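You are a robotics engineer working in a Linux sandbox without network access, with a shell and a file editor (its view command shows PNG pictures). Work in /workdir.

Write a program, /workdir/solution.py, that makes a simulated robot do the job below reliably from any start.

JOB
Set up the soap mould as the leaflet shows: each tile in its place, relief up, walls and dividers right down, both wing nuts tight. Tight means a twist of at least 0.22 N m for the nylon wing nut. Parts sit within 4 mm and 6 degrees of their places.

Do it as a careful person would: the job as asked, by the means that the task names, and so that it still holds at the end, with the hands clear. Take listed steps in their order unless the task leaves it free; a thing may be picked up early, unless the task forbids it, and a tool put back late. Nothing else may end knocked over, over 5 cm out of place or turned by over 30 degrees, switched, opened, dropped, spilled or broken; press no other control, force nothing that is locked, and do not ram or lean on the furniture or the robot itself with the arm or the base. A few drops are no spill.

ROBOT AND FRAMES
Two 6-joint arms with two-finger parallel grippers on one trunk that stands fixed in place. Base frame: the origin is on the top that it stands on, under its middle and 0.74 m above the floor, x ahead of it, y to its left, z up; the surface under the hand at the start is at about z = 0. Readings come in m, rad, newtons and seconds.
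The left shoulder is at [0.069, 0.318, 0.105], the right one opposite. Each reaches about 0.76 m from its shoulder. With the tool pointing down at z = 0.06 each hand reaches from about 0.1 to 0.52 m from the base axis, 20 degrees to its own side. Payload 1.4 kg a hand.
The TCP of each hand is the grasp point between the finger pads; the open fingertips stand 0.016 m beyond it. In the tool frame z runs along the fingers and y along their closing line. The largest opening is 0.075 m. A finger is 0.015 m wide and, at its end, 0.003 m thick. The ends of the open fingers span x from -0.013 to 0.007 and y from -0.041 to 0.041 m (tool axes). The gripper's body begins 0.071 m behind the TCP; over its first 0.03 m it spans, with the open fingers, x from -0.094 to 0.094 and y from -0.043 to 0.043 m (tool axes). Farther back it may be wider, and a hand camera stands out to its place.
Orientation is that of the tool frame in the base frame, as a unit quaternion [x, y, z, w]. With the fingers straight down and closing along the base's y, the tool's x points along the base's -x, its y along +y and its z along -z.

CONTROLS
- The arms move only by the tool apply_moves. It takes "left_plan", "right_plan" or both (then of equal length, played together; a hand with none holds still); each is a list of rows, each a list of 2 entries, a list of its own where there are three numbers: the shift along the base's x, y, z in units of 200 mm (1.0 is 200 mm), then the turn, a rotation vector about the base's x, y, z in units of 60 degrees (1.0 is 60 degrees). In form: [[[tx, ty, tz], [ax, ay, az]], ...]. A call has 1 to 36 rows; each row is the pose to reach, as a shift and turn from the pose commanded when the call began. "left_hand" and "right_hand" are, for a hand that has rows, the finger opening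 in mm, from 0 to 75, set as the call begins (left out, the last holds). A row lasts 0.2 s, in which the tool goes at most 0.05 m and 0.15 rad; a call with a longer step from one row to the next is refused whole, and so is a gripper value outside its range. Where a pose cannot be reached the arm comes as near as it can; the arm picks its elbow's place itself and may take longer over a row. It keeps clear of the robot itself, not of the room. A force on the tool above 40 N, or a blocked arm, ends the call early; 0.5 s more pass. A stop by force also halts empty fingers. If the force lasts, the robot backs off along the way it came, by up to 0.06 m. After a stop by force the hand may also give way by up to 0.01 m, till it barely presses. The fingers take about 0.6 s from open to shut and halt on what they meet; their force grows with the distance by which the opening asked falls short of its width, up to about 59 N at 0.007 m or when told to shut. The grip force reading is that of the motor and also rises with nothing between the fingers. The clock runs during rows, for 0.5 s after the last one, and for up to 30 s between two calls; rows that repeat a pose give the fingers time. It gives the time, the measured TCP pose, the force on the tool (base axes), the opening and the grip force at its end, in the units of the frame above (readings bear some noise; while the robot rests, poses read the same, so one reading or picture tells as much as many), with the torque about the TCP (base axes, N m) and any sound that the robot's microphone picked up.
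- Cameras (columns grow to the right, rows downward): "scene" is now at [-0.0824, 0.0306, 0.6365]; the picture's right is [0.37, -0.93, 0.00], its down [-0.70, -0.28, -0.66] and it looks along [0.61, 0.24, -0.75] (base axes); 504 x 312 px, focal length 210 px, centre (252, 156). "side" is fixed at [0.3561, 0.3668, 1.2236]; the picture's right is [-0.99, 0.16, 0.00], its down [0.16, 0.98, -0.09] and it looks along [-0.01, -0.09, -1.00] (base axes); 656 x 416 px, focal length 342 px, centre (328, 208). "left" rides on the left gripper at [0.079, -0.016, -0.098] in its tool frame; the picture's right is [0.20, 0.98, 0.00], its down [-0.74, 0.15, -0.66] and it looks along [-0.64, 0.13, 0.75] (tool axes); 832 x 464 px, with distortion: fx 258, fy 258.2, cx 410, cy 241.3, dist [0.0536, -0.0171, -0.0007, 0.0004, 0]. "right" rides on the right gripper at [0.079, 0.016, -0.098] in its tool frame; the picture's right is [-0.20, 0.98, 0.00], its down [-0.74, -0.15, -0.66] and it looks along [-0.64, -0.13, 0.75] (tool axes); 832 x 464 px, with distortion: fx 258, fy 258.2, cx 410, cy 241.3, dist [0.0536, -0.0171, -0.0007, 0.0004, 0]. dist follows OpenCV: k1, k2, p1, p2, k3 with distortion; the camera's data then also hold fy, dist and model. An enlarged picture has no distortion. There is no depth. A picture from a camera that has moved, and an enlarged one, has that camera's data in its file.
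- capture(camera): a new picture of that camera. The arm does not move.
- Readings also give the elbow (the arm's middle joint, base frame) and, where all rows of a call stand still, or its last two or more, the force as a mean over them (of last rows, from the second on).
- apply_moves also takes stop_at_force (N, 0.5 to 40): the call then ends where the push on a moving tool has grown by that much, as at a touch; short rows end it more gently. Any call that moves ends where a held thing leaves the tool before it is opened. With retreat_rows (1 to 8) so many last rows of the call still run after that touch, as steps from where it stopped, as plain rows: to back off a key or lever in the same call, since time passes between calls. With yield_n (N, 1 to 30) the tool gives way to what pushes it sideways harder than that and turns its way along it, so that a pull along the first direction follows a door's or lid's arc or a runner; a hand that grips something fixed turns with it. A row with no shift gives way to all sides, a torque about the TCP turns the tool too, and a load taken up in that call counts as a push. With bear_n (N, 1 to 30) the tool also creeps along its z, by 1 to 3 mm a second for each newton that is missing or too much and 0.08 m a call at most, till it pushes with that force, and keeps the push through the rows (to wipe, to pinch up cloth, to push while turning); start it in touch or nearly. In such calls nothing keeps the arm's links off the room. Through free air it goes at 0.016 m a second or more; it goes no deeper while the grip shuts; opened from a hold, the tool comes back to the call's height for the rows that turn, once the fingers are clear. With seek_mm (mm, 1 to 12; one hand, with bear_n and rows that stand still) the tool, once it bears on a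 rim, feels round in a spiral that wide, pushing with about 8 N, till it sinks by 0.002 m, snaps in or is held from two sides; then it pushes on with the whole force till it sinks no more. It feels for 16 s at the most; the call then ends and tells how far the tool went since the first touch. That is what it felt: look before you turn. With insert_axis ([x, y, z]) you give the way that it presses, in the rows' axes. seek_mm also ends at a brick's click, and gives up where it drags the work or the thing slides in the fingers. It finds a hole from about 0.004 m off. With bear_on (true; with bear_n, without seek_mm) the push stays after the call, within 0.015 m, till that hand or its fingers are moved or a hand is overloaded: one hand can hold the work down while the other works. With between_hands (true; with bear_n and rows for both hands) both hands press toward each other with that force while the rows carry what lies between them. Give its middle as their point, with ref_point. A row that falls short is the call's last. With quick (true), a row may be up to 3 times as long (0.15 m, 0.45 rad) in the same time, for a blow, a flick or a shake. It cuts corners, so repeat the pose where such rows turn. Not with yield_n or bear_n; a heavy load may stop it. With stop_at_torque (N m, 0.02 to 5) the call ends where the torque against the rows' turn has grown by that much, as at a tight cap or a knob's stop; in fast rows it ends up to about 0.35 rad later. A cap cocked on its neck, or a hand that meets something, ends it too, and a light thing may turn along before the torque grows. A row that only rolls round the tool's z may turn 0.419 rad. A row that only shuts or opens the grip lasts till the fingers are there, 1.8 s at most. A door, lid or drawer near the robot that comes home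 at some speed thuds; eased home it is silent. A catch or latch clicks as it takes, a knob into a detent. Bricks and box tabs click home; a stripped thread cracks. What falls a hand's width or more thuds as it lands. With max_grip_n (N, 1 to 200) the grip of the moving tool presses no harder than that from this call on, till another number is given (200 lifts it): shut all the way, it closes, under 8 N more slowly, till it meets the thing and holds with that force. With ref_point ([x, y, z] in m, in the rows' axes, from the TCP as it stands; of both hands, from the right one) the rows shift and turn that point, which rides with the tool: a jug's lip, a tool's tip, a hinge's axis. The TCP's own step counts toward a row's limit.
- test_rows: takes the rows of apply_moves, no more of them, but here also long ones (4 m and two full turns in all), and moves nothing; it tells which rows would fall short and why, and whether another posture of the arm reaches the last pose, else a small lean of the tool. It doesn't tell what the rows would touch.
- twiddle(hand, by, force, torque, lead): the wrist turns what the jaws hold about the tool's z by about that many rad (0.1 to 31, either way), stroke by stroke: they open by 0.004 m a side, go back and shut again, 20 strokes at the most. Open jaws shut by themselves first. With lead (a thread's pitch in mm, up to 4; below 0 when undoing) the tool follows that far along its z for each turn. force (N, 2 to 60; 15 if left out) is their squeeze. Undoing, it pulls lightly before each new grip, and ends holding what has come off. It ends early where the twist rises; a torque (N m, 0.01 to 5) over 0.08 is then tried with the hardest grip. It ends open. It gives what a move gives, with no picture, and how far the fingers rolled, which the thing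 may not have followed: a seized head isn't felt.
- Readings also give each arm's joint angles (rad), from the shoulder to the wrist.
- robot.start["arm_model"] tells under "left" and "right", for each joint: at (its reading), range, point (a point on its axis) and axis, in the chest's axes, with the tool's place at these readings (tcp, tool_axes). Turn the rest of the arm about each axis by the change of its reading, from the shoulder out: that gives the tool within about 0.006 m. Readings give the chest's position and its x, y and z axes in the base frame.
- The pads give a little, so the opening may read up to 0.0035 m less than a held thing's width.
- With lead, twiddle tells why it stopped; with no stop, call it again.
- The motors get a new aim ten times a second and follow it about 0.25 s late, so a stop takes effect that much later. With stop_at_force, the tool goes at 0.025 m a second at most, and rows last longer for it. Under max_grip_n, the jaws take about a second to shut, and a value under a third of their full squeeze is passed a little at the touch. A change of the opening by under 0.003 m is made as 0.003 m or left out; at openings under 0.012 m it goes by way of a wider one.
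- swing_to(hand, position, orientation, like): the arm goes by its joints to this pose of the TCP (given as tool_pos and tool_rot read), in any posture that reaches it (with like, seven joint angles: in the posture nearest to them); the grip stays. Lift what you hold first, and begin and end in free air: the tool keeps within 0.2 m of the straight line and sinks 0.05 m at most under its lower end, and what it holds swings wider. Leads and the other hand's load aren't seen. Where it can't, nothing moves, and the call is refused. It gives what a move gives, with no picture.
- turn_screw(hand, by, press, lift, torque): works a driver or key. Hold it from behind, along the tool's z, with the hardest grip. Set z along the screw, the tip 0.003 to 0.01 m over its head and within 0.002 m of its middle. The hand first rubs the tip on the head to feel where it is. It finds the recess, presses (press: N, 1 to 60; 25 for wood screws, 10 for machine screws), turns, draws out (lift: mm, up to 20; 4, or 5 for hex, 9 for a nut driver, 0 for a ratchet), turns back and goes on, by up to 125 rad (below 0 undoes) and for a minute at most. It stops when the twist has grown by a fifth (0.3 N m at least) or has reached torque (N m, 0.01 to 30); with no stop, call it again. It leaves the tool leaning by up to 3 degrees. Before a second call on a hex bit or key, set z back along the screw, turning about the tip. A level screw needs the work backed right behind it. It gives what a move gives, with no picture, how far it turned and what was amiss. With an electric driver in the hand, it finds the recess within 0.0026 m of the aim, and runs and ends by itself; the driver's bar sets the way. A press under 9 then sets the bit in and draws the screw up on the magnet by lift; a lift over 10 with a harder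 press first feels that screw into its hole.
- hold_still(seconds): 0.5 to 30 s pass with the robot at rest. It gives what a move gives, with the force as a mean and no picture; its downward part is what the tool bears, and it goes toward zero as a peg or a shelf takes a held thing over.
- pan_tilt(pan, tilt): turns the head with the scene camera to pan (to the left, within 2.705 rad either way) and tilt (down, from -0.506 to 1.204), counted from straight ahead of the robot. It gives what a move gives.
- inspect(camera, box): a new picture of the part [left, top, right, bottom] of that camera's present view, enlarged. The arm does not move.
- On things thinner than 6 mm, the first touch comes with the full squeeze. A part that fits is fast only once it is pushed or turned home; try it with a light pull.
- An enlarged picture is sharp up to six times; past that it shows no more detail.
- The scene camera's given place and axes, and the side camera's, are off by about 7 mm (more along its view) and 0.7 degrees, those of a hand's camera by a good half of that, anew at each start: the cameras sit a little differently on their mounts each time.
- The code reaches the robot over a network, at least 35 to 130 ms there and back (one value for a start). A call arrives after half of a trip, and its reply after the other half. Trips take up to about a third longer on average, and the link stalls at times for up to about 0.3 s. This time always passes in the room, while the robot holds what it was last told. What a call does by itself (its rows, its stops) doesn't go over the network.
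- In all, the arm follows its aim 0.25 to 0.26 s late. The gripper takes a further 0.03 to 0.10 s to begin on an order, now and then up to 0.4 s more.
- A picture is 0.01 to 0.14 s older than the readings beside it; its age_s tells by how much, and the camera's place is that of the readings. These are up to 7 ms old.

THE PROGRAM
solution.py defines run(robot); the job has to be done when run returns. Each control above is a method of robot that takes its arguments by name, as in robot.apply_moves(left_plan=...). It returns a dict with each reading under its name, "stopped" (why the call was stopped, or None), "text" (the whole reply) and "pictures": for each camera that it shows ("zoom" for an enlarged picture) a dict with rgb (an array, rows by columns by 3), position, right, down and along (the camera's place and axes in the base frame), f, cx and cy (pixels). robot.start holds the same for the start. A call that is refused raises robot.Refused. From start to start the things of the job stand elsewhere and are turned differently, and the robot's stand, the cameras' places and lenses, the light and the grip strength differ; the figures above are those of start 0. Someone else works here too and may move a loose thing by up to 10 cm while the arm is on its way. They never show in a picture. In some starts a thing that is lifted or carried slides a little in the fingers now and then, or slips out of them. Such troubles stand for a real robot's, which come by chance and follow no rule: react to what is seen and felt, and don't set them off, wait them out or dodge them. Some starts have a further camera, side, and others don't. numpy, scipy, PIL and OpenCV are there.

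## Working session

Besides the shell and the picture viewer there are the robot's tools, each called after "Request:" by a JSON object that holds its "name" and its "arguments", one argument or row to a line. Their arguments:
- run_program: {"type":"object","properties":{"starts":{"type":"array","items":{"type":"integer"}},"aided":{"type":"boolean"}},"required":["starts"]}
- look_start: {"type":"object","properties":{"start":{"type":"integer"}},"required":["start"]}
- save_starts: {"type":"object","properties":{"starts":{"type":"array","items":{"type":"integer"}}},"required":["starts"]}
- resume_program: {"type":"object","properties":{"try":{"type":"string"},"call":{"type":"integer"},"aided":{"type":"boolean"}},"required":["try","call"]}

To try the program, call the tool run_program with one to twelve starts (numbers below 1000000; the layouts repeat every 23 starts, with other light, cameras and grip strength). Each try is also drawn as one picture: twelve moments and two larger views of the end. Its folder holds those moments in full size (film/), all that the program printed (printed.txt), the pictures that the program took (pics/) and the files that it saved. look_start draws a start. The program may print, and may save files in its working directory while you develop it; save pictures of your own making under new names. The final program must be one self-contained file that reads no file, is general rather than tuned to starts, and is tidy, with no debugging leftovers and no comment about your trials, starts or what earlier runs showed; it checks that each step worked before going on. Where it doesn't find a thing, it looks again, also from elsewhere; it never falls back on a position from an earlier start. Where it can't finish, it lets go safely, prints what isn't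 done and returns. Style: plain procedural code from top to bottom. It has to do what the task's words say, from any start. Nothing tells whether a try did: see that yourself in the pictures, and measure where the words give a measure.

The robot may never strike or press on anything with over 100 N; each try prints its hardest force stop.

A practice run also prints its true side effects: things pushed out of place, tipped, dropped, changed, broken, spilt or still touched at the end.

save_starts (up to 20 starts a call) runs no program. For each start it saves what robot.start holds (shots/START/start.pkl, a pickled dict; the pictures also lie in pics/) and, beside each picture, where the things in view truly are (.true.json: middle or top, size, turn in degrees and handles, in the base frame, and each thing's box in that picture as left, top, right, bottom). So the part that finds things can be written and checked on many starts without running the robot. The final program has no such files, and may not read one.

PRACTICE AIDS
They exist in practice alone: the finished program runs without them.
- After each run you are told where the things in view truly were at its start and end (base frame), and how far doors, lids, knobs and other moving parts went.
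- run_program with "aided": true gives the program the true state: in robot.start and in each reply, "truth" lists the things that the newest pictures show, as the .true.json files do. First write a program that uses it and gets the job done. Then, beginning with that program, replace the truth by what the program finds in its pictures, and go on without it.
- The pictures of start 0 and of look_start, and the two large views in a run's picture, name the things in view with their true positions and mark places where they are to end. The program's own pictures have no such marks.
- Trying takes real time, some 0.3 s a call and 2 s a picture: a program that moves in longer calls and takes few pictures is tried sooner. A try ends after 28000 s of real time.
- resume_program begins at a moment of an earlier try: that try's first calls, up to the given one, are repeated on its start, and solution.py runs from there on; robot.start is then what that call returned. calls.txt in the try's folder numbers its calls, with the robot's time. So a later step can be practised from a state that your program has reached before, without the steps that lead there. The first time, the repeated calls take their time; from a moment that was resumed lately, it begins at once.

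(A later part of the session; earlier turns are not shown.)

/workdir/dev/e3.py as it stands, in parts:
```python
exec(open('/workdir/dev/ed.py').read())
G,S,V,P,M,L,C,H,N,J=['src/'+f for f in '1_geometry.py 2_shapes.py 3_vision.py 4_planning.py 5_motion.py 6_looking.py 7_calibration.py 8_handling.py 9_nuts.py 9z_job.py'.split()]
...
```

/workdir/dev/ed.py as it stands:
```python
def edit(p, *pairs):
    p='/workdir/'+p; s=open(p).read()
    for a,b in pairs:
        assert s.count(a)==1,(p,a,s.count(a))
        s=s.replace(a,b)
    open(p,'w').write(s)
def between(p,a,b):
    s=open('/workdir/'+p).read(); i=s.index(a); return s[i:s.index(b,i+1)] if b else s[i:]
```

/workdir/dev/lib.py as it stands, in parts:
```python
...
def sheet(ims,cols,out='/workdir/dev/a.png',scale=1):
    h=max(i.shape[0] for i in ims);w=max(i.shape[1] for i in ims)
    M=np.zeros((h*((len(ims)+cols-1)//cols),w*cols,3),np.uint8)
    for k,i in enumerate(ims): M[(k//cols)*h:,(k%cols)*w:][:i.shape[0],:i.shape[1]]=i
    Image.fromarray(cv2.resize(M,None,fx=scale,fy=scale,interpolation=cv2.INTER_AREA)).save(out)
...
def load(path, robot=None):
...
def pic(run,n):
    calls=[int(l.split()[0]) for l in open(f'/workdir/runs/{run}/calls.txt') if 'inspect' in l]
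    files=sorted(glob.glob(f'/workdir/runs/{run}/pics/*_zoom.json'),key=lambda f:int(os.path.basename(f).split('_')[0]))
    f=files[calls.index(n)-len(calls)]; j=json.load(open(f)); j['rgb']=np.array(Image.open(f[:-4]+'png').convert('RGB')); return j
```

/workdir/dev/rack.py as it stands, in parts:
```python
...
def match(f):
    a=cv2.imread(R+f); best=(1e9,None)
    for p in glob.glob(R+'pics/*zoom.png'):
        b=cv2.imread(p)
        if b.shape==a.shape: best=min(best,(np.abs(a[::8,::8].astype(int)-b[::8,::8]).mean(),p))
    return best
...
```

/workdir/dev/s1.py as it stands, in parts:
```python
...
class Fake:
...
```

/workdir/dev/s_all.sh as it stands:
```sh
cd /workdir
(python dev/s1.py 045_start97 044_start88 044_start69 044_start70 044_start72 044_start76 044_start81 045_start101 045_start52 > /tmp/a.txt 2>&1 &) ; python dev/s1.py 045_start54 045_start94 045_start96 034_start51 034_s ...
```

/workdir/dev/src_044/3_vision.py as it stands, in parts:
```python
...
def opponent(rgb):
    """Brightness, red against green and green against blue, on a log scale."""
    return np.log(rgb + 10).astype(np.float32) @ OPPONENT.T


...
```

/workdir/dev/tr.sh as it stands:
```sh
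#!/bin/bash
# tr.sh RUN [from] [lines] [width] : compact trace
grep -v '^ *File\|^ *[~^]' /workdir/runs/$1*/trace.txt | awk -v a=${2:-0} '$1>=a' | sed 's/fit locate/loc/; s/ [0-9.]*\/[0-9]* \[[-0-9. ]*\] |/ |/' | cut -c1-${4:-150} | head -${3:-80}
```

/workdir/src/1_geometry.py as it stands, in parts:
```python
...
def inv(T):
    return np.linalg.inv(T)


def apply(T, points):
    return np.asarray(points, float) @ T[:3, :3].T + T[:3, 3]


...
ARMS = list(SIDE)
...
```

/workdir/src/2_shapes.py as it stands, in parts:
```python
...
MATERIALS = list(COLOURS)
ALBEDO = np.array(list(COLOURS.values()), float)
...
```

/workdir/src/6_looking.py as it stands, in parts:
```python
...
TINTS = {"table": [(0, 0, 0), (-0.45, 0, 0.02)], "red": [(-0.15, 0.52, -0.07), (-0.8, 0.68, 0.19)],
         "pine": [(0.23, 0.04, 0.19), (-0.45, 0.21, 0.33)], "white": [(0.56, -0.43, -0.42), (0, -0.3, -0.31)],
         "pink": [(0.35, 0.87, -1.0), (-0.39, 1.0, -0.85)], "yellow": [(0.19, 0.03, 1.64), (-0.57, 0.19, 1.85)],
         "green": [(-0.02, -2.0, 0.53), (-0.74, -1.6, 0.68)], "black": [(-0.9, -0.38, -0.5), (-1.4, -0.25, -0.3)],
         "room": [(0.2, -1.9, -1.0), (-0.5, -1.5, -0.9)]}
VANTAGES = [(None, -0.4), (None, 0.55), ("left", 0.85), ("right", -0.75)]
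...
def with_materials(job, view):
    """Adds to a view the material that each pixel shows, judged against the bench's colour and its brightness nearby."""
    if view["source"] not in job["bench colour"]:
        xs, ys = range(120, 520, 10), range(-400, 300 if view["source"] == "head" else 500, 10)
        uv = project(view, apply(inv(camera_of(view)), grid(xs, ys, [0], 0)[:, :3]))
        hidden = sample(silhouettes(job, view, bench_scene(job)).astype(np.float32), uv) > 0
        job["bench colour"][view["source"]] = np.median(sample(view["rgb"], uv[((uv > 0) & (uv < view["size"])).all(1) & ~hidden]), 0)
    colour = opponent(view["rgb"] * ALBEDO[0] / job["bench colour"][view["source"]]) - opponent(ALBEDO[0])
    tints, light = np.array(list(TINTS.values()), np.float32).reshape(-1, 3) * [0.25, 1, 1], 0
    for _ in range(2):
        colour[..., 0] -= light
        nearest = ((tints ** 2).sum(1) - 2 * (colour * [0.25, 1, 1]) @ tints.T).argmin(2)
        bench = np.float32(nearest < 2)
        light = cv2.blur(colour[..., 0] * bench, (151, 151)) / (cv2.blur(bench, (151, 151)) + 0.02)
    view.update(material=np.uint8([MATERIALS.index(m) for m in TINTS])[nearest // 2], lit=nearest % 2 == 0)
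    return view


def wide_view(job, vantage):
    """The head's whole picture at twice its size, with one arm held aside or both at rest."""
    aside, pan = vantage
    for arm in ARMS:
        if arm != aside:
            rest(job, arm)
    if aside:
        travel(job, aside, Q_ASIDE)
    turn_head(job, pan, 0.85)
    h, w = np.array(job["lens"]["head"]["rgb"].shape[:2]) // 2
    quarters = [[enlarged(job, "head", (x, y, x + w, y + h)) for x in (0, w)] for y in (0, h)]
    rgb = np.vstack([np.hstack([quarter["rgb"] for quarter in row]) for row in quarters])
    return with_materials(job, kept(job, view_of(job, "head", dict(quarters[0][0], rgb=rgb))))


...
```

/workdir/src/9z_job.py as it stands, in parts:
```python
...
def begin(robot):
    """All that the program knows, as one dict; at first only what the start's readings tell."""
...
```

```bash
cd /workdir; cat > /tmp/q.py <<'E'
exec(open('/workdir/dev/s1.py').read().split("if __name__")[0])
job=begin(Fake('045_start101'))
job.update(stand=dict.fromkeys(ARMS + ["head"], np.eye(4)), mount=dict(job["nominal mount"]), poses={},calibration=dict.fromkeys(ARMS, np.zeros(6)), joint_error=dict.fromkeys(ARMS, np.zeros(6)))
v=wide_view(job,VANTAGES[0]); print(job['bench colour'])
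a=np.clip(v['rgb']*ALBEDO[0]/job['bench colour']['head'],0,255).astype(np.uint8); b=(ALBEDO[v['material']]*np.where(v['lit'],1,0.55)[...,None]).astype(np.uint8)
sheet([a[170:420,380:720],b[170:420,380:720]],2,scale=2)
c=opponent(a.astype(np.float32))-opponent(ALBEDO[0])
for p in ((281,498),(322,520),(268,530),(262,628),(340,560),(290,600)): print(p,v['rgb'][p],c[p])
E
python /tmp/q.py
```

```text
{'head': array([60.53, 42.24, 28.36], dtype=float32)}
(281, 498) [82.26 60.01 12.27] [-0.04 -0.09  2.09]
(322, 520) [102.28  75.97  19.72] [ 0.24 -0.14  1.75]
(268, 530) [84.97 41.44 53.08] [ 0.29  0.85 -1.2 ]
(262, 628) [48.38 30.7  14.64] [-0.36  0.21  0.56]
(340, 560) [60.22 43.23 28.42] [ 0.   -0.05  0.03]
(290, 600) [50.36 36.   23.66] [-0.16 -0.07  0.03]
```

View /workdir/dev/a.png

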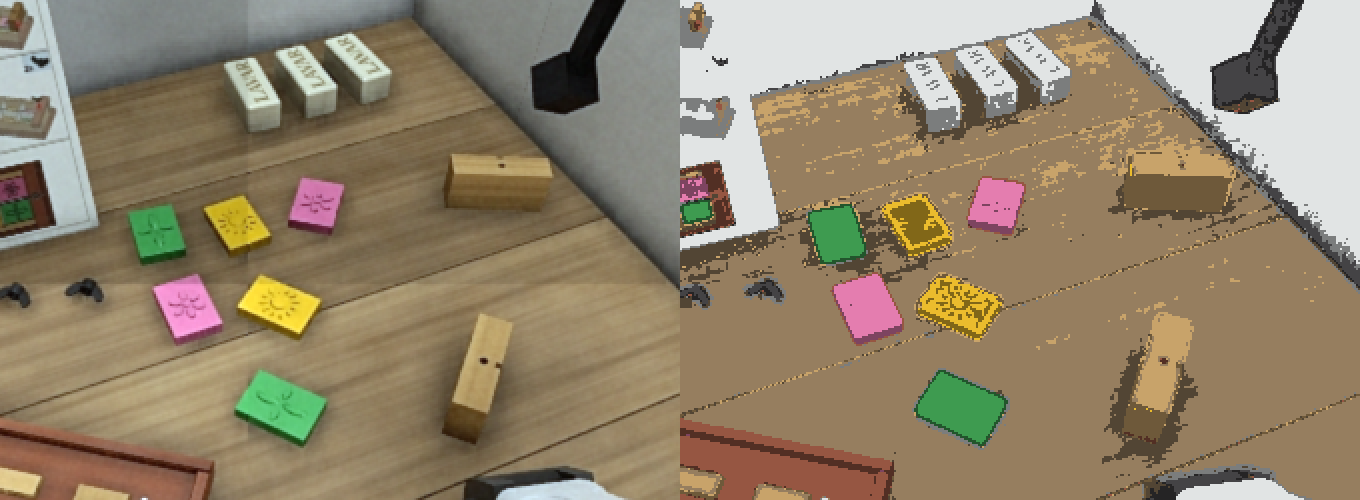

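```bash
cd /workdir; cat > /tmp/e4.py <<'E'
exec(open('/workdir/dev/ed.py').read())
P='src/6_looking.py'
edit(P,
 (between(P,'    tints, light = np.array(list(TINTS','def wide_view'), '''    tints, weights, light = np.float32(list(TINTS.values())), np.float32([0.25, 1, 1]), 0
    centres = tints.reshape(-1, 3) * weights
    for _ in range(2):
        colour[..., 0] -= light
        nearest = ((centres ** 2).sum(1) - 2 * (colour * weights) @ centres.T).argmin(2) // 2
        bench = np.float32(nearest == 0)
        light = cv2.blur(colour[..., 0] * bench, (101, 101)) / (cv2.blur(bench, (101, 101)) + 0.02)
    view.update(material=np.uint8([MATERIALS.index(m) for m in TINTS])[nearest], lit=colour[..., 0] > tints[..., 0].mean(1)[nearest])
    return view


'''))
E
python /tmp/e4.py; bash dev/s_all.sh
```

```text
045_start54 31s div [0.81 0.91 0.85] least ['long divider 1 0.81', 'short divider 2 0.85'] [ 580 -719] []
045_start94 32s div [0.8  0.87 0.85] least ['long divider 1 0.80', 'block 2 0.83'] [ 648 -671] []
045_start96 37s div [0.79 0.86 0.85] least ['nut 2 0.60', 'long divider 1 0.79'] [ 672 -655] []
034_start51 31s div [0.8  0.83 0.71] least ['short divider 2 0.71', 'block 2 0.80'] [ 892 -435] []
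034_start55 37s div [0.78 0.87 0.86] least ['long divider 1 0.78', 'block 2 0.79'] [ 688 -639] []
034_start56 32s div [0.76 0.86 0.85] least ['long divider 1 0.76', 'nut 1 0.78'] [ 784 -539] []
034_start57 33s div [0.87 0.84 0.78] least ['short divider 2 0.78', 'block 2 0.81'] [ 684 -639] ['long divider 1 WRONG [402 383   5] 0.87', 'short divider 1 WRONG [483 362   3] 0.84', 'short divider 2 WRONG [378 323   4] 0.78']
034_start60 31s div [0.82 0.89 0.88] least ['wall 2 0.81', 'long divider 1 0.82'] [ 684 -639] []
013_start25 32s div [0.8  0.88 0.86] least ['block 2 0.79', 'long divider 1 0.80'] [ 648 -679] []
045_start97 37s div [0.74 0.79 0.74] least ['short divider 2 0.74', 'long divider 1 0.74'] [ 888 -435] []
044_start88 33s div [0.8  0.8  0.77] least ['short divider 2 0.77', 'long divider 1 0.80'] [ 888 -439] []
044_start69 36s div [0.79 0.85 0.85] least ['nut 2 0.64', 'long divider 1 0.79'] [ 904 -423] []
044_start70 36s div [0.77 0.87 0.86] least ['long divider 1 0.77', 'wall 2 0.82'] [ 688 -644] []
044_start72 34s div [0.86 0.87 0.82] least ['cleat 2 0.77', 'short divider 2 0.82'] [ 888 -439] []
044_start76 35s div [0.76 0.85 0.85] least ['long divider 1 0.76', 'nut 2 0.82'] [ 680 -652] []
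044_start81 33s div [0.76 0.88 0.85] least ['long divider 1 0.76', 'nut 2 0.82'] [ 692 -631] []
045_start101 42s div [0.82 0.89 0.86] least ['block 2 0.66', 'long divider 1 0.82'] [ 684 -639] []
045_start52 24s div [0.8  0.86 0.86] least ['long divider 1 0.80', 'short divider 2 0.86'] [ 688 -639] []
```

```bash
cd /workdir; dev/tr.sh 045_start101 255 400 190 | grep -v 'line_up\|loc x\|set_jaws\|scrub' | awk '$1<470' | cut -c1-110 | head -90
```

```text
263 lower [0.4 -0.1 10.5 -0.9 -0.5 0.1] z 66.2 F[-2 0 7] lag[0 0 -18]
266 misfit wall [4. 20.2] [-3. 1.3 9.2 1. 4.4 0.3]
268 lower [1.2 -1.1 10.1 1.8 -3.2 0. ] z 65.7 F[-1 -1 14] lag[-1 1 -28]
271 misfit wall [4.9 20.5] [-3.4 2.5 8.6 1. 4.8 0.2]
282 lower [0.4 0.4 14.1 -0.6 -0.8 0.1] z 69.8 F[0 -2 9] lag[1 0 -13]
285 misfit wall [5.5 13.2] [3.1 0.5 10. 1.4 -1.2 -1.5]
287 lower [-0.7 -2.2 7.8 -2.1 -0.9 -1.3] z 64.2 F[-1 2 6] lag[0 2 -17]
290 misfit wall [6.1 7.1] [2.1 2.6 6.6 1.9 0.1 -1.3]
295 lower [0.4 0.6 0.8 0.2 0. 0. ] z 56.9 F[1 0 0] lag[0 0 -4]
298 misfit wall [1.4 -1. ] [-1.4 0. -1.6 0.1 0.3 0.1]
300 lower [-0.3 0.8 0.6 0.8 1. 0.3] z 56.1 F[-2 2 0] lag[5 -4 -1]
303 push_outward None
309 misfit wall [0.7 -0.3] [-0.5 0.5 -0.4 0.2 -0.1 0. ]
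309 ==== next_move t=492 real=448 placed=7 443MB
309 plan_move wall 1 left g123 seat cost 1.1 [221 59 17]
311 fit sight x1 left | wall 1 0.91/230 [-0.1 -0.4 0. 0. 0. 0. ]
320 misfit wall [2.5 33.2] [2.3 -0.6 32.2 0.1 -0.4 -0.2]
326 lower [-0.1 0.2 1.8 -0.2 -0.2 0.1] z 57.4 F[0 1 6] lag[-2 -1 -7]
329 misfit wall [1.2 0.4] [0.7 -0.4 -0.6 -0.3 -0.4 0.2]
332 lower [1. -1. 1.7 -0.6 -0.7 0. ] z 57.7 F[2 -2 4] lag[-9 5 -3]
335 push_outward None
341 misfit wall [0.5 0.4] [0.3 0.2 -0.3 0.2 -0.3 0.1]
341 ==== next_move t=531 real=481 placed=8 443MB
341 plan_move block 1 right g511 seat cost 1.3 [199 -75 17]
344 fit sight x1 right | block 1 0.97/212 [0.1 0. 0. 0. 0. -0.2]
352 misfit block [1.9 93.2] [0.4 1.3 92.9 -0.3 -0.2 -0.5]
357 lower [-0.9 -0.3 4.7 0.4 0.1 0.1] z 132.5 F[0 2 6] lag[2 -1 -3]
359 misfit block [2.6 75. ] [0.7 -2.2 74.5 -0.5 0.2 0.4]
361 lower [-0.7 -1.1 0. 0. -0.3 0.8] z 127.7 F[-1 -1 -3] lag[1 1 2]
361 misfit block [2.1 70.3] [1.2 0.3 70. 0.3 0.2 0.8]
363 lower [0.2 0.2 0.9 0. -0.2 0.2] z 102.6 F[-1 0 0] lag[1 0 -3]
363 misfit block [0.6 45.1] [-0.4 0.2 44.9 0.1 0.1 0.2]
364 lower [0.3 -0.3 -0.3 -0.1 -0.2 0. ] z 64.5 F[-1 1 0] lag[0 0 -2]
364 misfit block [0.6 6.9] [0.1 0.6 6.7 0.2 0. 0. ]
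365 lower [0.4 -0.3 1.3 -0.1 -0.2 0. ] z 57.0 F[-1 0 4] lag[0 1 -4]
365 misfit block [0.6 -0.6] [0. 0.6 -0.7 0.2 0. 0. ]
370 misfit block [0.9 -0.4] [-0.5 0.2 -0.6 -0.1 -0.3 0. ]
370 ==== next_move t=582 real=527 placed=9 443MB
370 plan_move block 2 right g18 bench cost 2.7 [175 119 0]
373 fit sight x1 right | block 2 0.98/201 [-0.3 -0.2 0. -0.1 0. 0.3]
378 route lacks 14 least 6 ends [20. 25.]
383 lower [0.3 0.4 2.2 0.3 -0.2 -0.1] z 32.1 F[2 3 2] lag[-3 1 -1]
386 ==== next_move t=621 real=549 placed=9 443MB
386 plan_move block 2 left g1000 seat cost 1.2 [341 124 17]
389 fit sight x1 left | block 2 0.97/208 [0.3 0.1 0. 0. 0. 0.1]
397 misfit block [5.9 93.5] [-4. 2.1 93.3 0.1 -0.3 -1.5]
401 lower [0.3 0.2 0.1 0.2 0.4 0.3] z 127.5 F[2 -1 1] lag[0 0 2]
401 misfit block [0.6 70.5] [0.2 0.3 70.1 0.4 0. 0.3]
403 lower [0.3 -0.7 5.5 -0.3 -0.5 0.1] z 106.9 F[2 -2 7] lag[0 1 -8]
405 misfit block [1.6 49.6] [0.9 -0.6 49.6 0. 0. 0.4]
407 lower [1.6 0.3 5.4 -0.7 -0.7 0.2] z 106.7 F[-1 0 9] lag[-1 1 -14]
409 misfit block [1.7 50.8] [0.2 -1. 50.2 0.6 0.1 0.1]
414 lower [0.1 -0.6 5.2 -0.6 -1.1 -0.1] z 106.1 F[1 1 6] lag[0 1 -10]
416 misfit block [1.3 49.9] [0.6 -1. 48.9 -1.1 0.1 0. ]
418 lower [0.6 0.2 4.3 -0.9 -0.8 0. ] z 105.4 F[-3 2 6] lag[-1 1 -14]
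420 misfit block [1.3 49.7] [-0.2 -1.2 48.7 -1. 0.4 -0.1]
424 lower [-0.2 -0.1 6.9 -0.5 -0.7 -0.1] z 107.5 F[1 -1 6] lag[0 1 -10]
426 misfit block [1. 51.2] [0.8 -0.1 50.3 -0.9 -0.1 0.1]
428 lower [1.1 0.5 4.5 -0.5 -1.3 0.5] z 105.0 F[-2 1 7] lag[-2 1 -12]
430 misfit block [1.5 49.9] [0.1 -1.3 48.6 -1.3 -0.3 0.2]
434 lower [0.9 -0.2 6.2 -0.1 -0.4 0.4] z 106.9 F[-2 0 6] lag[-1 1 -10]
436 misfit block [1.7 50.3] [0.6 -1.3 49.9 -0.4 -0.1 0.2]
438 lower [0.2 -0.9 4.9 -0.7 -0.3 -0.2] z 105.6 F[-1 1 8] lag[0 2 -14]
440 misfit block [1.2 49.6] [-0.5 -1. 48.7 -0.8 0.5 0. ]
443 lower [-0.2 0.5 6.1 0. 0.1 -0.1] z 106.5 F[2 -1 7] lag[0 0 -9]
445 misfit block [0.7 49.6] [0.5 0.2 49.6 -0.1 0.1 0.1]
447 lower [1.6 -0.9 2.4 -0.3 -0.3 0.7] z 102.8 F[1 -2 8] lag[-2 2 -8]
447 misfit block [2.3 46.4] [0.1 -2. 46. -0.4 0.1 0.7]
448 lower [1.2 -1.3 5.1 -0.6 -0.9 0.5] z 102.3 F[0 0 8] lag[-2 3 -13]
450 misfit block [3.2 49.4] [-0.4 0.3 46.3 3.4 -0.2 0.6]
455 lower [0.7 -0.1 7. -0.1 -0.7 0. ] z 106.5 F[2 -1 6] lag[-2 0 -5]
455 !!!! the block does not go in
455 ==== take_stock t=733 real=688 placed=9 443MB
467 fit find_group x1 head | base 0.77/933 [-2.8 -0.1 0.1 -0.1 0. -0.1] | block 1 0.76/155 [0.3 0. 0.1 0. 0.2 
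467 find_group base True
467 out_of_place []
467 out_of_place []
467 survey 2 views 
467 out_of_place []
467 ==== next_move t=741 real=703 placed=9 491MB
467 plan_move block 2 left g1000 seat cost 0.6 [338 127 17]
```

```bash
cd /workdir; grep 'fit locate' runs/045_start101/trace.txt | awk '$1>330 && $1<460' | cut -c1-230 | head -8; cat > /tmp/q.py <<'E'
exec(open('/workdir/dev/lib.py').read())
for f in sorted(glob.glob('/workdir/runs/045_start101/state_0[3-8]*')):
    job=load(f); B=inv(job['poses']['base'])
    if len(job['placed'])<8: continue
    print(f[-8:-4],*[f"{n}: {np.round(np.sort(np.abs(apply(B@job['poses'][n],[(x,y,z) for y in (-.007,.007)])[:,1]))[0]*1e3,1)}" if (x,z)==(-.123,0.05) else np.round(np.sort(np.abs(apply(B@job['poses'][n],[(x,y,z) for y in (-.007,.007)])[:,1]))[0]*1e3,1) for n in job['placed'] if 'wall' in n for x in (-.123,.123) for z in (0.05,0)])
E
python /tmp/q.py; python - <<'E'
exec(open('/workdir/dev/lib.py').read())
ims=[]
for n in (404,405,444,445): 
    p=pic('045_start101',n)['rgb'].astype(np.float32); ims.append(np.clip(p*130/np.percentile(p,70),0,255).astype(np.uint8))
sheet(ims,2,scale=1.1)
E
```

```text
335 fit locate x1 left 0.78/1427 [0.5 0.1 -0.1 -0.1 0.1 0.1] | wall 1 0.74/228 [-0.1 0. 0. -0.1 -0.2 0. ]
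341 fit locate x1 left 0.88/1567 [-0.5 0.5 -0.5 -0.2 -0.2 -0.2] | wall 1 0.95/275 [0.3 0.2 -0.3 0.2 -0.3 0.1]
352 fit locate x1 right 0.91/2145 [-0.5 0.1 -1. 0. 0. -0.2] | block 1 0.80/177 [0. -0.2 -0.1 0.1 -0.2 -0.2]
359 fit locate x1 right 0.90/2121 [-0.9 0.4 -0.2 0.1 0.1 0.2] | block 1 0.80/177 [0. 0.1 0. -0.1 0. -0.1]
370 fit locate x1 right 0.91/2064 [-0.1 0.9 0.2 -0.1 -0.2 0.1] | block 1 0.95/178 [0.5 -0.2 -0.6 0.1 0.3 0. ]
397 fit locate x1 left 0.83/1978 [1.1 -0.1 0.1 -0.1 -0.1 -0.1] | base 0.51/360 [0.1 2.8 0. 0. 0.2 0.5] | block 2 0.94/270 [-0.1 0.4 -0.2 -0.4 -0.1 0.2]
405 fit locate x1 left 0.83/1929 [1. 0.1 -0.1 0.1 -0.1 0.3] | block 2 0.91/250 [0.7 -0.2 -0.3 0.1 0.6 0. ]
409 fit locate x1 left 0.81/1940 [0.2 -0.1 0.5 0. 0. 0. ] | block 2 0.86/252 [0.5 0.1 -0.4 -0.1 1.4 0. ]
0341 wall 2: 52.1 52.0 52.0 51.8 wall 1: 51.9 52.0 52.2 52.4
0370 wall 2: 52.3 52.8 52.0 52.5 wall 1: 52.3 52.3 52.2 52.1
0386 wall 2: 52.3 52.8 52.0 52.5 wall 1: 52.3 52.3 52.2 52.1
0455 wall 2: 51.4 51.5 51.3 51.4 wall 1: 52.2 52.7 50.4 51.0
0467 wall 2: 51.1 51.1 51.5 51.6 wall 1: 51.5 51.9 50.2 50.6
0529 wall 2: 51.3 51.4 51.8 51.9 wall 1: 52.4 52.7 50.4 50.7
0541 wall 2: 50.8 50.9 51.9 52.0 wall 1: 51.6 52.1 50.2 50.6
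0548 wall 2: 50.8 50.9 51.9 52.0 wall 1: 51.6 52.1 50.2 50.6
0579 wall 2: 50.8 50.9 52.0 52.1 wall 1: 51.7 52.0 50.1 50.5
0653 wall 2: 51.1 51.4 51.8 52.0 wall 1: 52.0 52.6 50.7 51.3
0666 wall 2: 50.9 51.0 51.6 51.7 wall 1: 51.2 51.5 51.1 51.4
0792 wall 2: 50.9 51.0 51.6 51.7 wall 1: 52.6 52.5 51.6 51.5
0804 wall 2: 51.9 51.8 52.3 52.2 wall 1: 50.6 51.0 50.9 51.3
0810 wall 2: 51.9 51.8 52.3 52.2 wall 1: 50.6 51.0 50.9 51.3
0841 wall 2: 52.1 52.0 52.3 52.2 wall 1: 50.6 51.0 50.8 51.3
0884 wall 2: 52.2 52.1 52.6 52.5 wall 1: 51.4 52.1 51.6 52.3
```

View /workdir/dev/a.png

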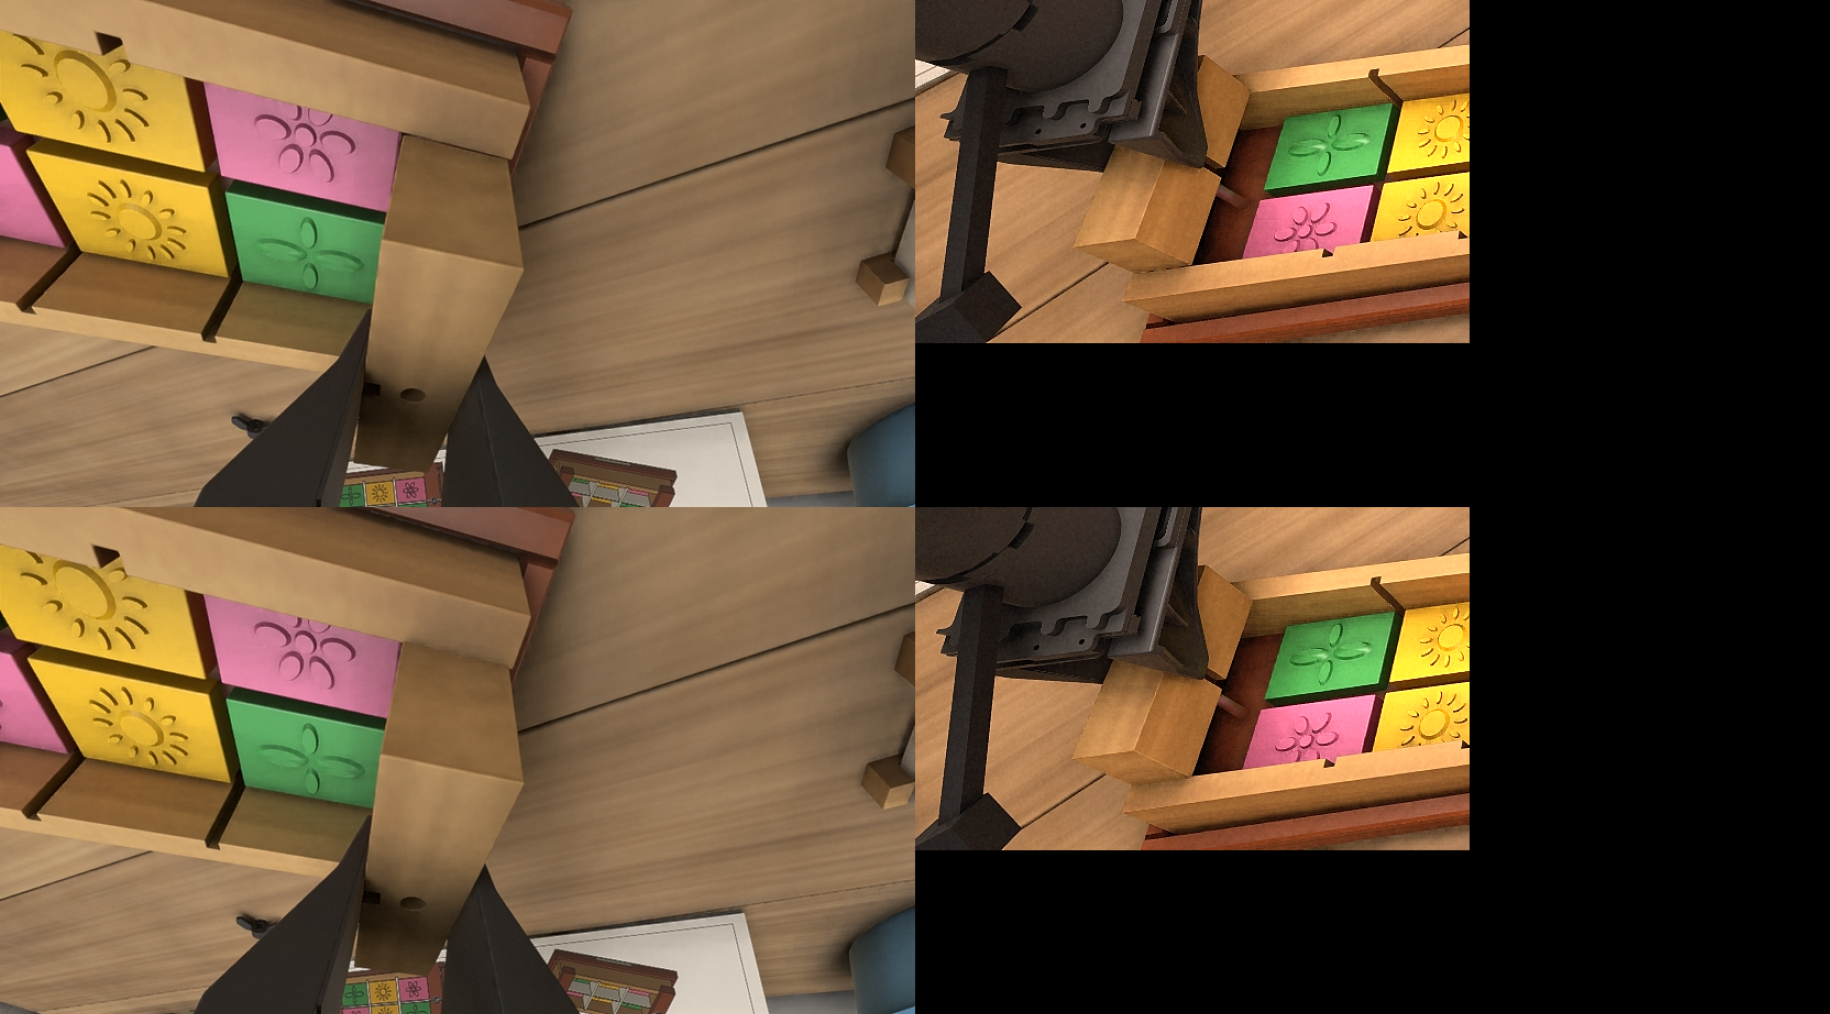

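```bash
cd /workdir; cat > dev/st2.py <<'E'
import sys,re,glob,collections
S=collections.defaultdict(lambda:[0,0])
for d in sorted(sum((glob.glob('/workdir/runs/'+a+'*') for a in sys.argv[1:]),[])):
    last=None; act=None
    for l in open(d+'/trace.txt'):
        m=re.match(r'\d+ misfit (\w+(?: divider)?) \[\s*([-\d.]+) +([-\d.]+)',l); w=l.split()
        if len(w)>1 and w[1]=='plan_move': last=act=None; low=False
        if len(w)>1 and w[1]=='lower': low=True
        if len(w)>1 and w[1] in('scrub','line_up') and last and low: act=w[1]
        if m:
            k='tile' if m[1] in('leaf','sun','flower') else m[1]; top=float(m[3])
            if act and last:
                key=(k,int(round(last/12.5)*12.5) if k not in('nut','tile') else 6,act); S[key][1]+=1; S[key][0]+=top<last-3.5
            last=top; act=None
for k in sorted(S): print(k,'%d/%d'%tuple(S[k]))
E
python dev/st2.py 044; echo; python dev/st2.py 045
```

```text
('block', 50, 'line_up') 1/3
('block', 50, 'scrub') 1/4
('block', 75, 'scrub') 2/2
('cleat', 12, 'line_up') 0/4
('cleat', 12, 'scrub') 0/5
('cleat', 25, 'scrub') 1/1
('nut', 6, 'line_up') 26/44
('nut', 6, 'scrub') 1/11
('short divider', 50, 'line_up') 2/2
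('short divider', 50, 'scrub') 1/2
('tile', 6, 'line_up') 2/2
('tile', 6, 'scrub') 0/1
('wall', 12, 'line_up') 3/3
('wall', 12, 'scrub') 1/3

('block', 50, 'line_up') 0/18
('block', 50, 'scrub') 3/23
('block', 62, 'line_up') 0/1
('block', 75, 'line_up') 0/8
('block', 75, 'scrub') 5/5
('cleat', 25, 'scrub') 1/1
('long divider', 50, 'scrub') 1/1
('nut', 6, 'line_up') 12/13
('nut', 6, 'scrub') 2/2
('short divider', 0, 'line_up') 0/1
('short divider', 0, 'scrub') 0/1
('short divider', 25, 'scrub') 1/1
('tile', 6, 'line_up') 1/1
('tile', 6, 'scrub') 1/2
('wall', 0, 'scrub') 1/2
('wall', 12, 'line_up') 3/3
('wall', 12, 'scrub') 2/2
('wall', 25, 'line_up') 1/2
('wall', 25, 'scrub') 0/2
```

```bash
cd /workdir; dev/tr.sh 045_start54 500 42 150 | grep -v 'out_of\|find_group\|guess_'; dev/tr.sh 045_start96 855 36 150 | grep -v 'out_of\|find_group\|guess_'
```

```text
501 set_jaws left 38.0 -> 38.4 0.2 at [390.9 -51.1 90.2] F[0 0 0] lag[0 0 0]
504 loc x1 left | cleat 2 0.80/434 [0.7 0.2 0.4 -0.2 0.5 -0.2]
504 misfit cleat [1.1 0.7] [0.7 0.2 0.4 -0.2 0.5 -0.2]
504 ==== next_move t=760 real=622 placed=15 397MB
504 plan_move nut 1 right g80 bench cost 8.6 [274 -409 7]
507 fit sight x1 right | nut 1 0.78/101 [0.4 0.2 -0.1 0. 2.8 -1.3]
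508 line_up [-0.6 -0.3 -1. 0.1 0.5 0.1] F[-1 -1 0] lag[1 1 -5]
510 lower [3.7 1.2 4.7 0. -0.6 -0.1] z 18.7 F[1 -1 8] lag[-5 -1 -14]
511 set_jaws right 0.0 -> 36.8 52.0 at [528.5 -214.8 18.8] F[0 -1 4] lag[-6 0 -14]
515 line_up [-0.3 0.1 1. 0. 0.1 0. ] F[0 -1 2] lag[-1 0 -3]
517 lower [-0.2 -0.1 1.1 0. 0.1 0. ] z 18.8 F[0 1 5] lag[-1 0 -6]
519 set_jaws right 56.0 -> 55.7 0.0 at [283.8 -392.5 19.3] F[0 0 0] lag[0 -1 1]
520 ==== next_move t=792 real=640 placed=15 397MB
520 plan_move nut 1 right g89 seat cost 5.2 [150 -4 88]
522 fit sight x1 right | nut 1 0.81/115 [0.1 -0.1 0. -3.3 -0.7 0.6]
524 line_up [-0.8 -0.5 -1. -0.3 0.1 -0.3] F[0 1 0] lag[0 -3 -1]
525 lower [0.8 -0.5 9.4 0.1 0.2 0.4] z 21.8 F[-1 1 7] lag[-1 -3 -10]
525 !!!! the fingers do not get around the nut
525 ==== take_stock t=803 real=645 placed=15 397MB
538 survey 2 views nut 1:0.88[275 -409 7]
538 best_guess nut 1 head 13 1.00 [275 -408 7] up[4. 100. 0.] yaw 152 1s
542 best_guess nut 1 right 11 0.94 [270 -407 12] up[7. 100. 6.] yaw 151 1s
542 ==== next_move t=832 real=668 placed=15 442MB
542 plan_move nut 1 right g90 seat cost 6.2 [387 -56 87]
544 fit sight x1 right | nut 1 0.77/117 [-0.3 -1.4 -2.2 -4.3 -1. 1.2]
553 line_up [1.5 2.1 3.5 0.5 -0.3 0.1] F[3 10 25] lag[-8 -15 -28]
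554 lower [0.4 1.8 13.3 0.4 0.4 0.1] z 25.7 F[0 10 34] lag[-8 -15 -41]
554 !!!! the fingers do not get around the nut
554 ==== take_stock t=854 real=677 placed=15 442MB
567 survey 2 views nut 1:0.88[275 -409 7]
567 best_guess nut 1 head 14 1.00 [275 -409 7] up[3. 100. 1.] yaw 152 1s
855 best_guess nut 2 right 12 1.00 [374 -163 7] up[-2. 100. -6.] yaw 93 1s
855 ==== next_move t=1368 real=1242 placed=16 467MB
855 plan_move nut 2 right g83 bench cost 7.1 [309 -190 7]
857 fit sight x1 right | nut 2 0.89/119 [0.3 -0.2 -0.1 0.6 1.5 0.9]
860 line_up [-0.1 -0.4 -1.1 -0.2 0.5 0. ] F[1 1 0] lag[-1 -2 0]
862 lower [-0.7 -0.4 5.3 0. 0.2 0.2] z 19.0 F[1 2 6] lag[0 -2 -9]
863 set_jaws right 0.0 -> 36.8 55.8 at [391.5 -165. 19.1] F[1 1 5] lag[0 0 -9]
866 line_up [-0.4 -0.8 2.4 0.1 -0.3 -0.5] F[0 0 0] lag[0 -1 -3]
868 lower [1.2 -0.1 0.7 0.1 -0.7 -0.4] z 18.1 F[-1 0 3] lag[-2 -1 -6]
870 set_jaws right 56.0 -> 55.8 0.2 at [317.9 -205.4 18.9] F[-1 0 -1] lag[1 1 0]
871 ==== next_move t=1397 real=1257 placed=16 467MB
871 plan_move nut 2 right g89 seat cost 5.2 [410 -7 87]
873 fit sight x1 right | nut 2 0.79/114 [0.2 -0.1 0. 6.3 -6. -0.5]
876 line_up [-0.1 0.3 -1. 0.1 0.2 -0.1] F[0 0 1] lag[-2 2 -3]
877 lower [-0.3 0.5 9.4 0.1 0.2 -0.1] z 22.3 F[-1 -2 8] lag[-2 2 -12]
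877 !!!! the fingers do not get around the nut
877 ==== take_stock t=1406 real=1262 placed=16 467MB
890 survey 2 views nut 2:0.87[312 -190 7]
890 best_guess nut 2 head 10 1.00 [312 -190 6] up[-4. 100. 0.] yaw 27 1s
894 best_guess nut 2 right 7 1.00 [309 -190 8] up[-3. 100. 1.] yaw 28 1s
894 ==== next_move t=1432 real=1283 placed=16 467MB
894 plan_move nut 2 right g90 seat cost 6.6 [410 -7 87]
896 fit sight x1 right | nut 2 0.70/119 [-0.3 0.1 0. -1.1 1.4 0.7]
903 line_up [1.5 -0.2 2.7 -0.3 -0.4 -0.4] F[3 -4 14] lag[-7 4 -19]
904 lower [2.3 -0.5 13.6 -0.1 -0.4 -0.3] z 26.1 F[0 -6 22] lag[-9 5 -33]
904 !!!! the fingers do not get around the nut
904 ==== take_stock t=1453 real=1293 placed=16 467MB
```

```bash
cd /workdir; wc -l src/*; ls dev | head -80; ls runs | tail -20
```

```text
   158 src/1_geometry.py
   180 src/2_shapes.py
   250 src/3_vision.py
   475 src/4_planning.py
   175 src/5_motion.py
   366 src/6_looking.py
   126 src/7_calibration.py
   129 src/7z_fallen.py
   279 src/8_handling.py
   126 src/9_nuts.py
   193 src/9z_job.py
  2457 total
a.png
b.png
basic.py
build.sh
bundle.py
cal1.py
cal2.py
cal2_25.pkl
cal2_35.pkl
cal3.py
dbg.py
e1.py
e2.py
e3.py
ed.py
exp1.py
exp2.py
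exp3.py
exp4.py
exp5.py
exp6.py
exp7.py
exp8.py
exp9.py
geo1.py
geo2.pkl
geo2.py
geo3.py
geo4.py
geo5.pkl
geo5.py
geo6.py
h1.py
kin.py
kin0.py
lay.py
layouts.json
lib.py
lm.py
m.py
mont.py
n1.py
nut1.py
nut2.py
nut3.py
nut4.py
nut5.py
nutx.py
off1.py
off2.py
off3.py
p1.py
p2.py
r1.py
rack.py
s1.py
s2.py
s_all.sh
scene_m0.png
scene_m1.png
snap.py
src_018
src_034
src_044
st.py
st2.py
stat.py
state_0698.pkl
t.py
tr.sh
trace.py
vision.py
x.py
x_flip.py
036_start54
037_start56
038_start56
039_start56
040_start56
041_start57
042_start52
043_start51
044_start69
044_start70
044_start72
044_start76
044_start81
044_start88
045_start101
045_start52
045_start54
045_start94
045_start96
045_start97
```

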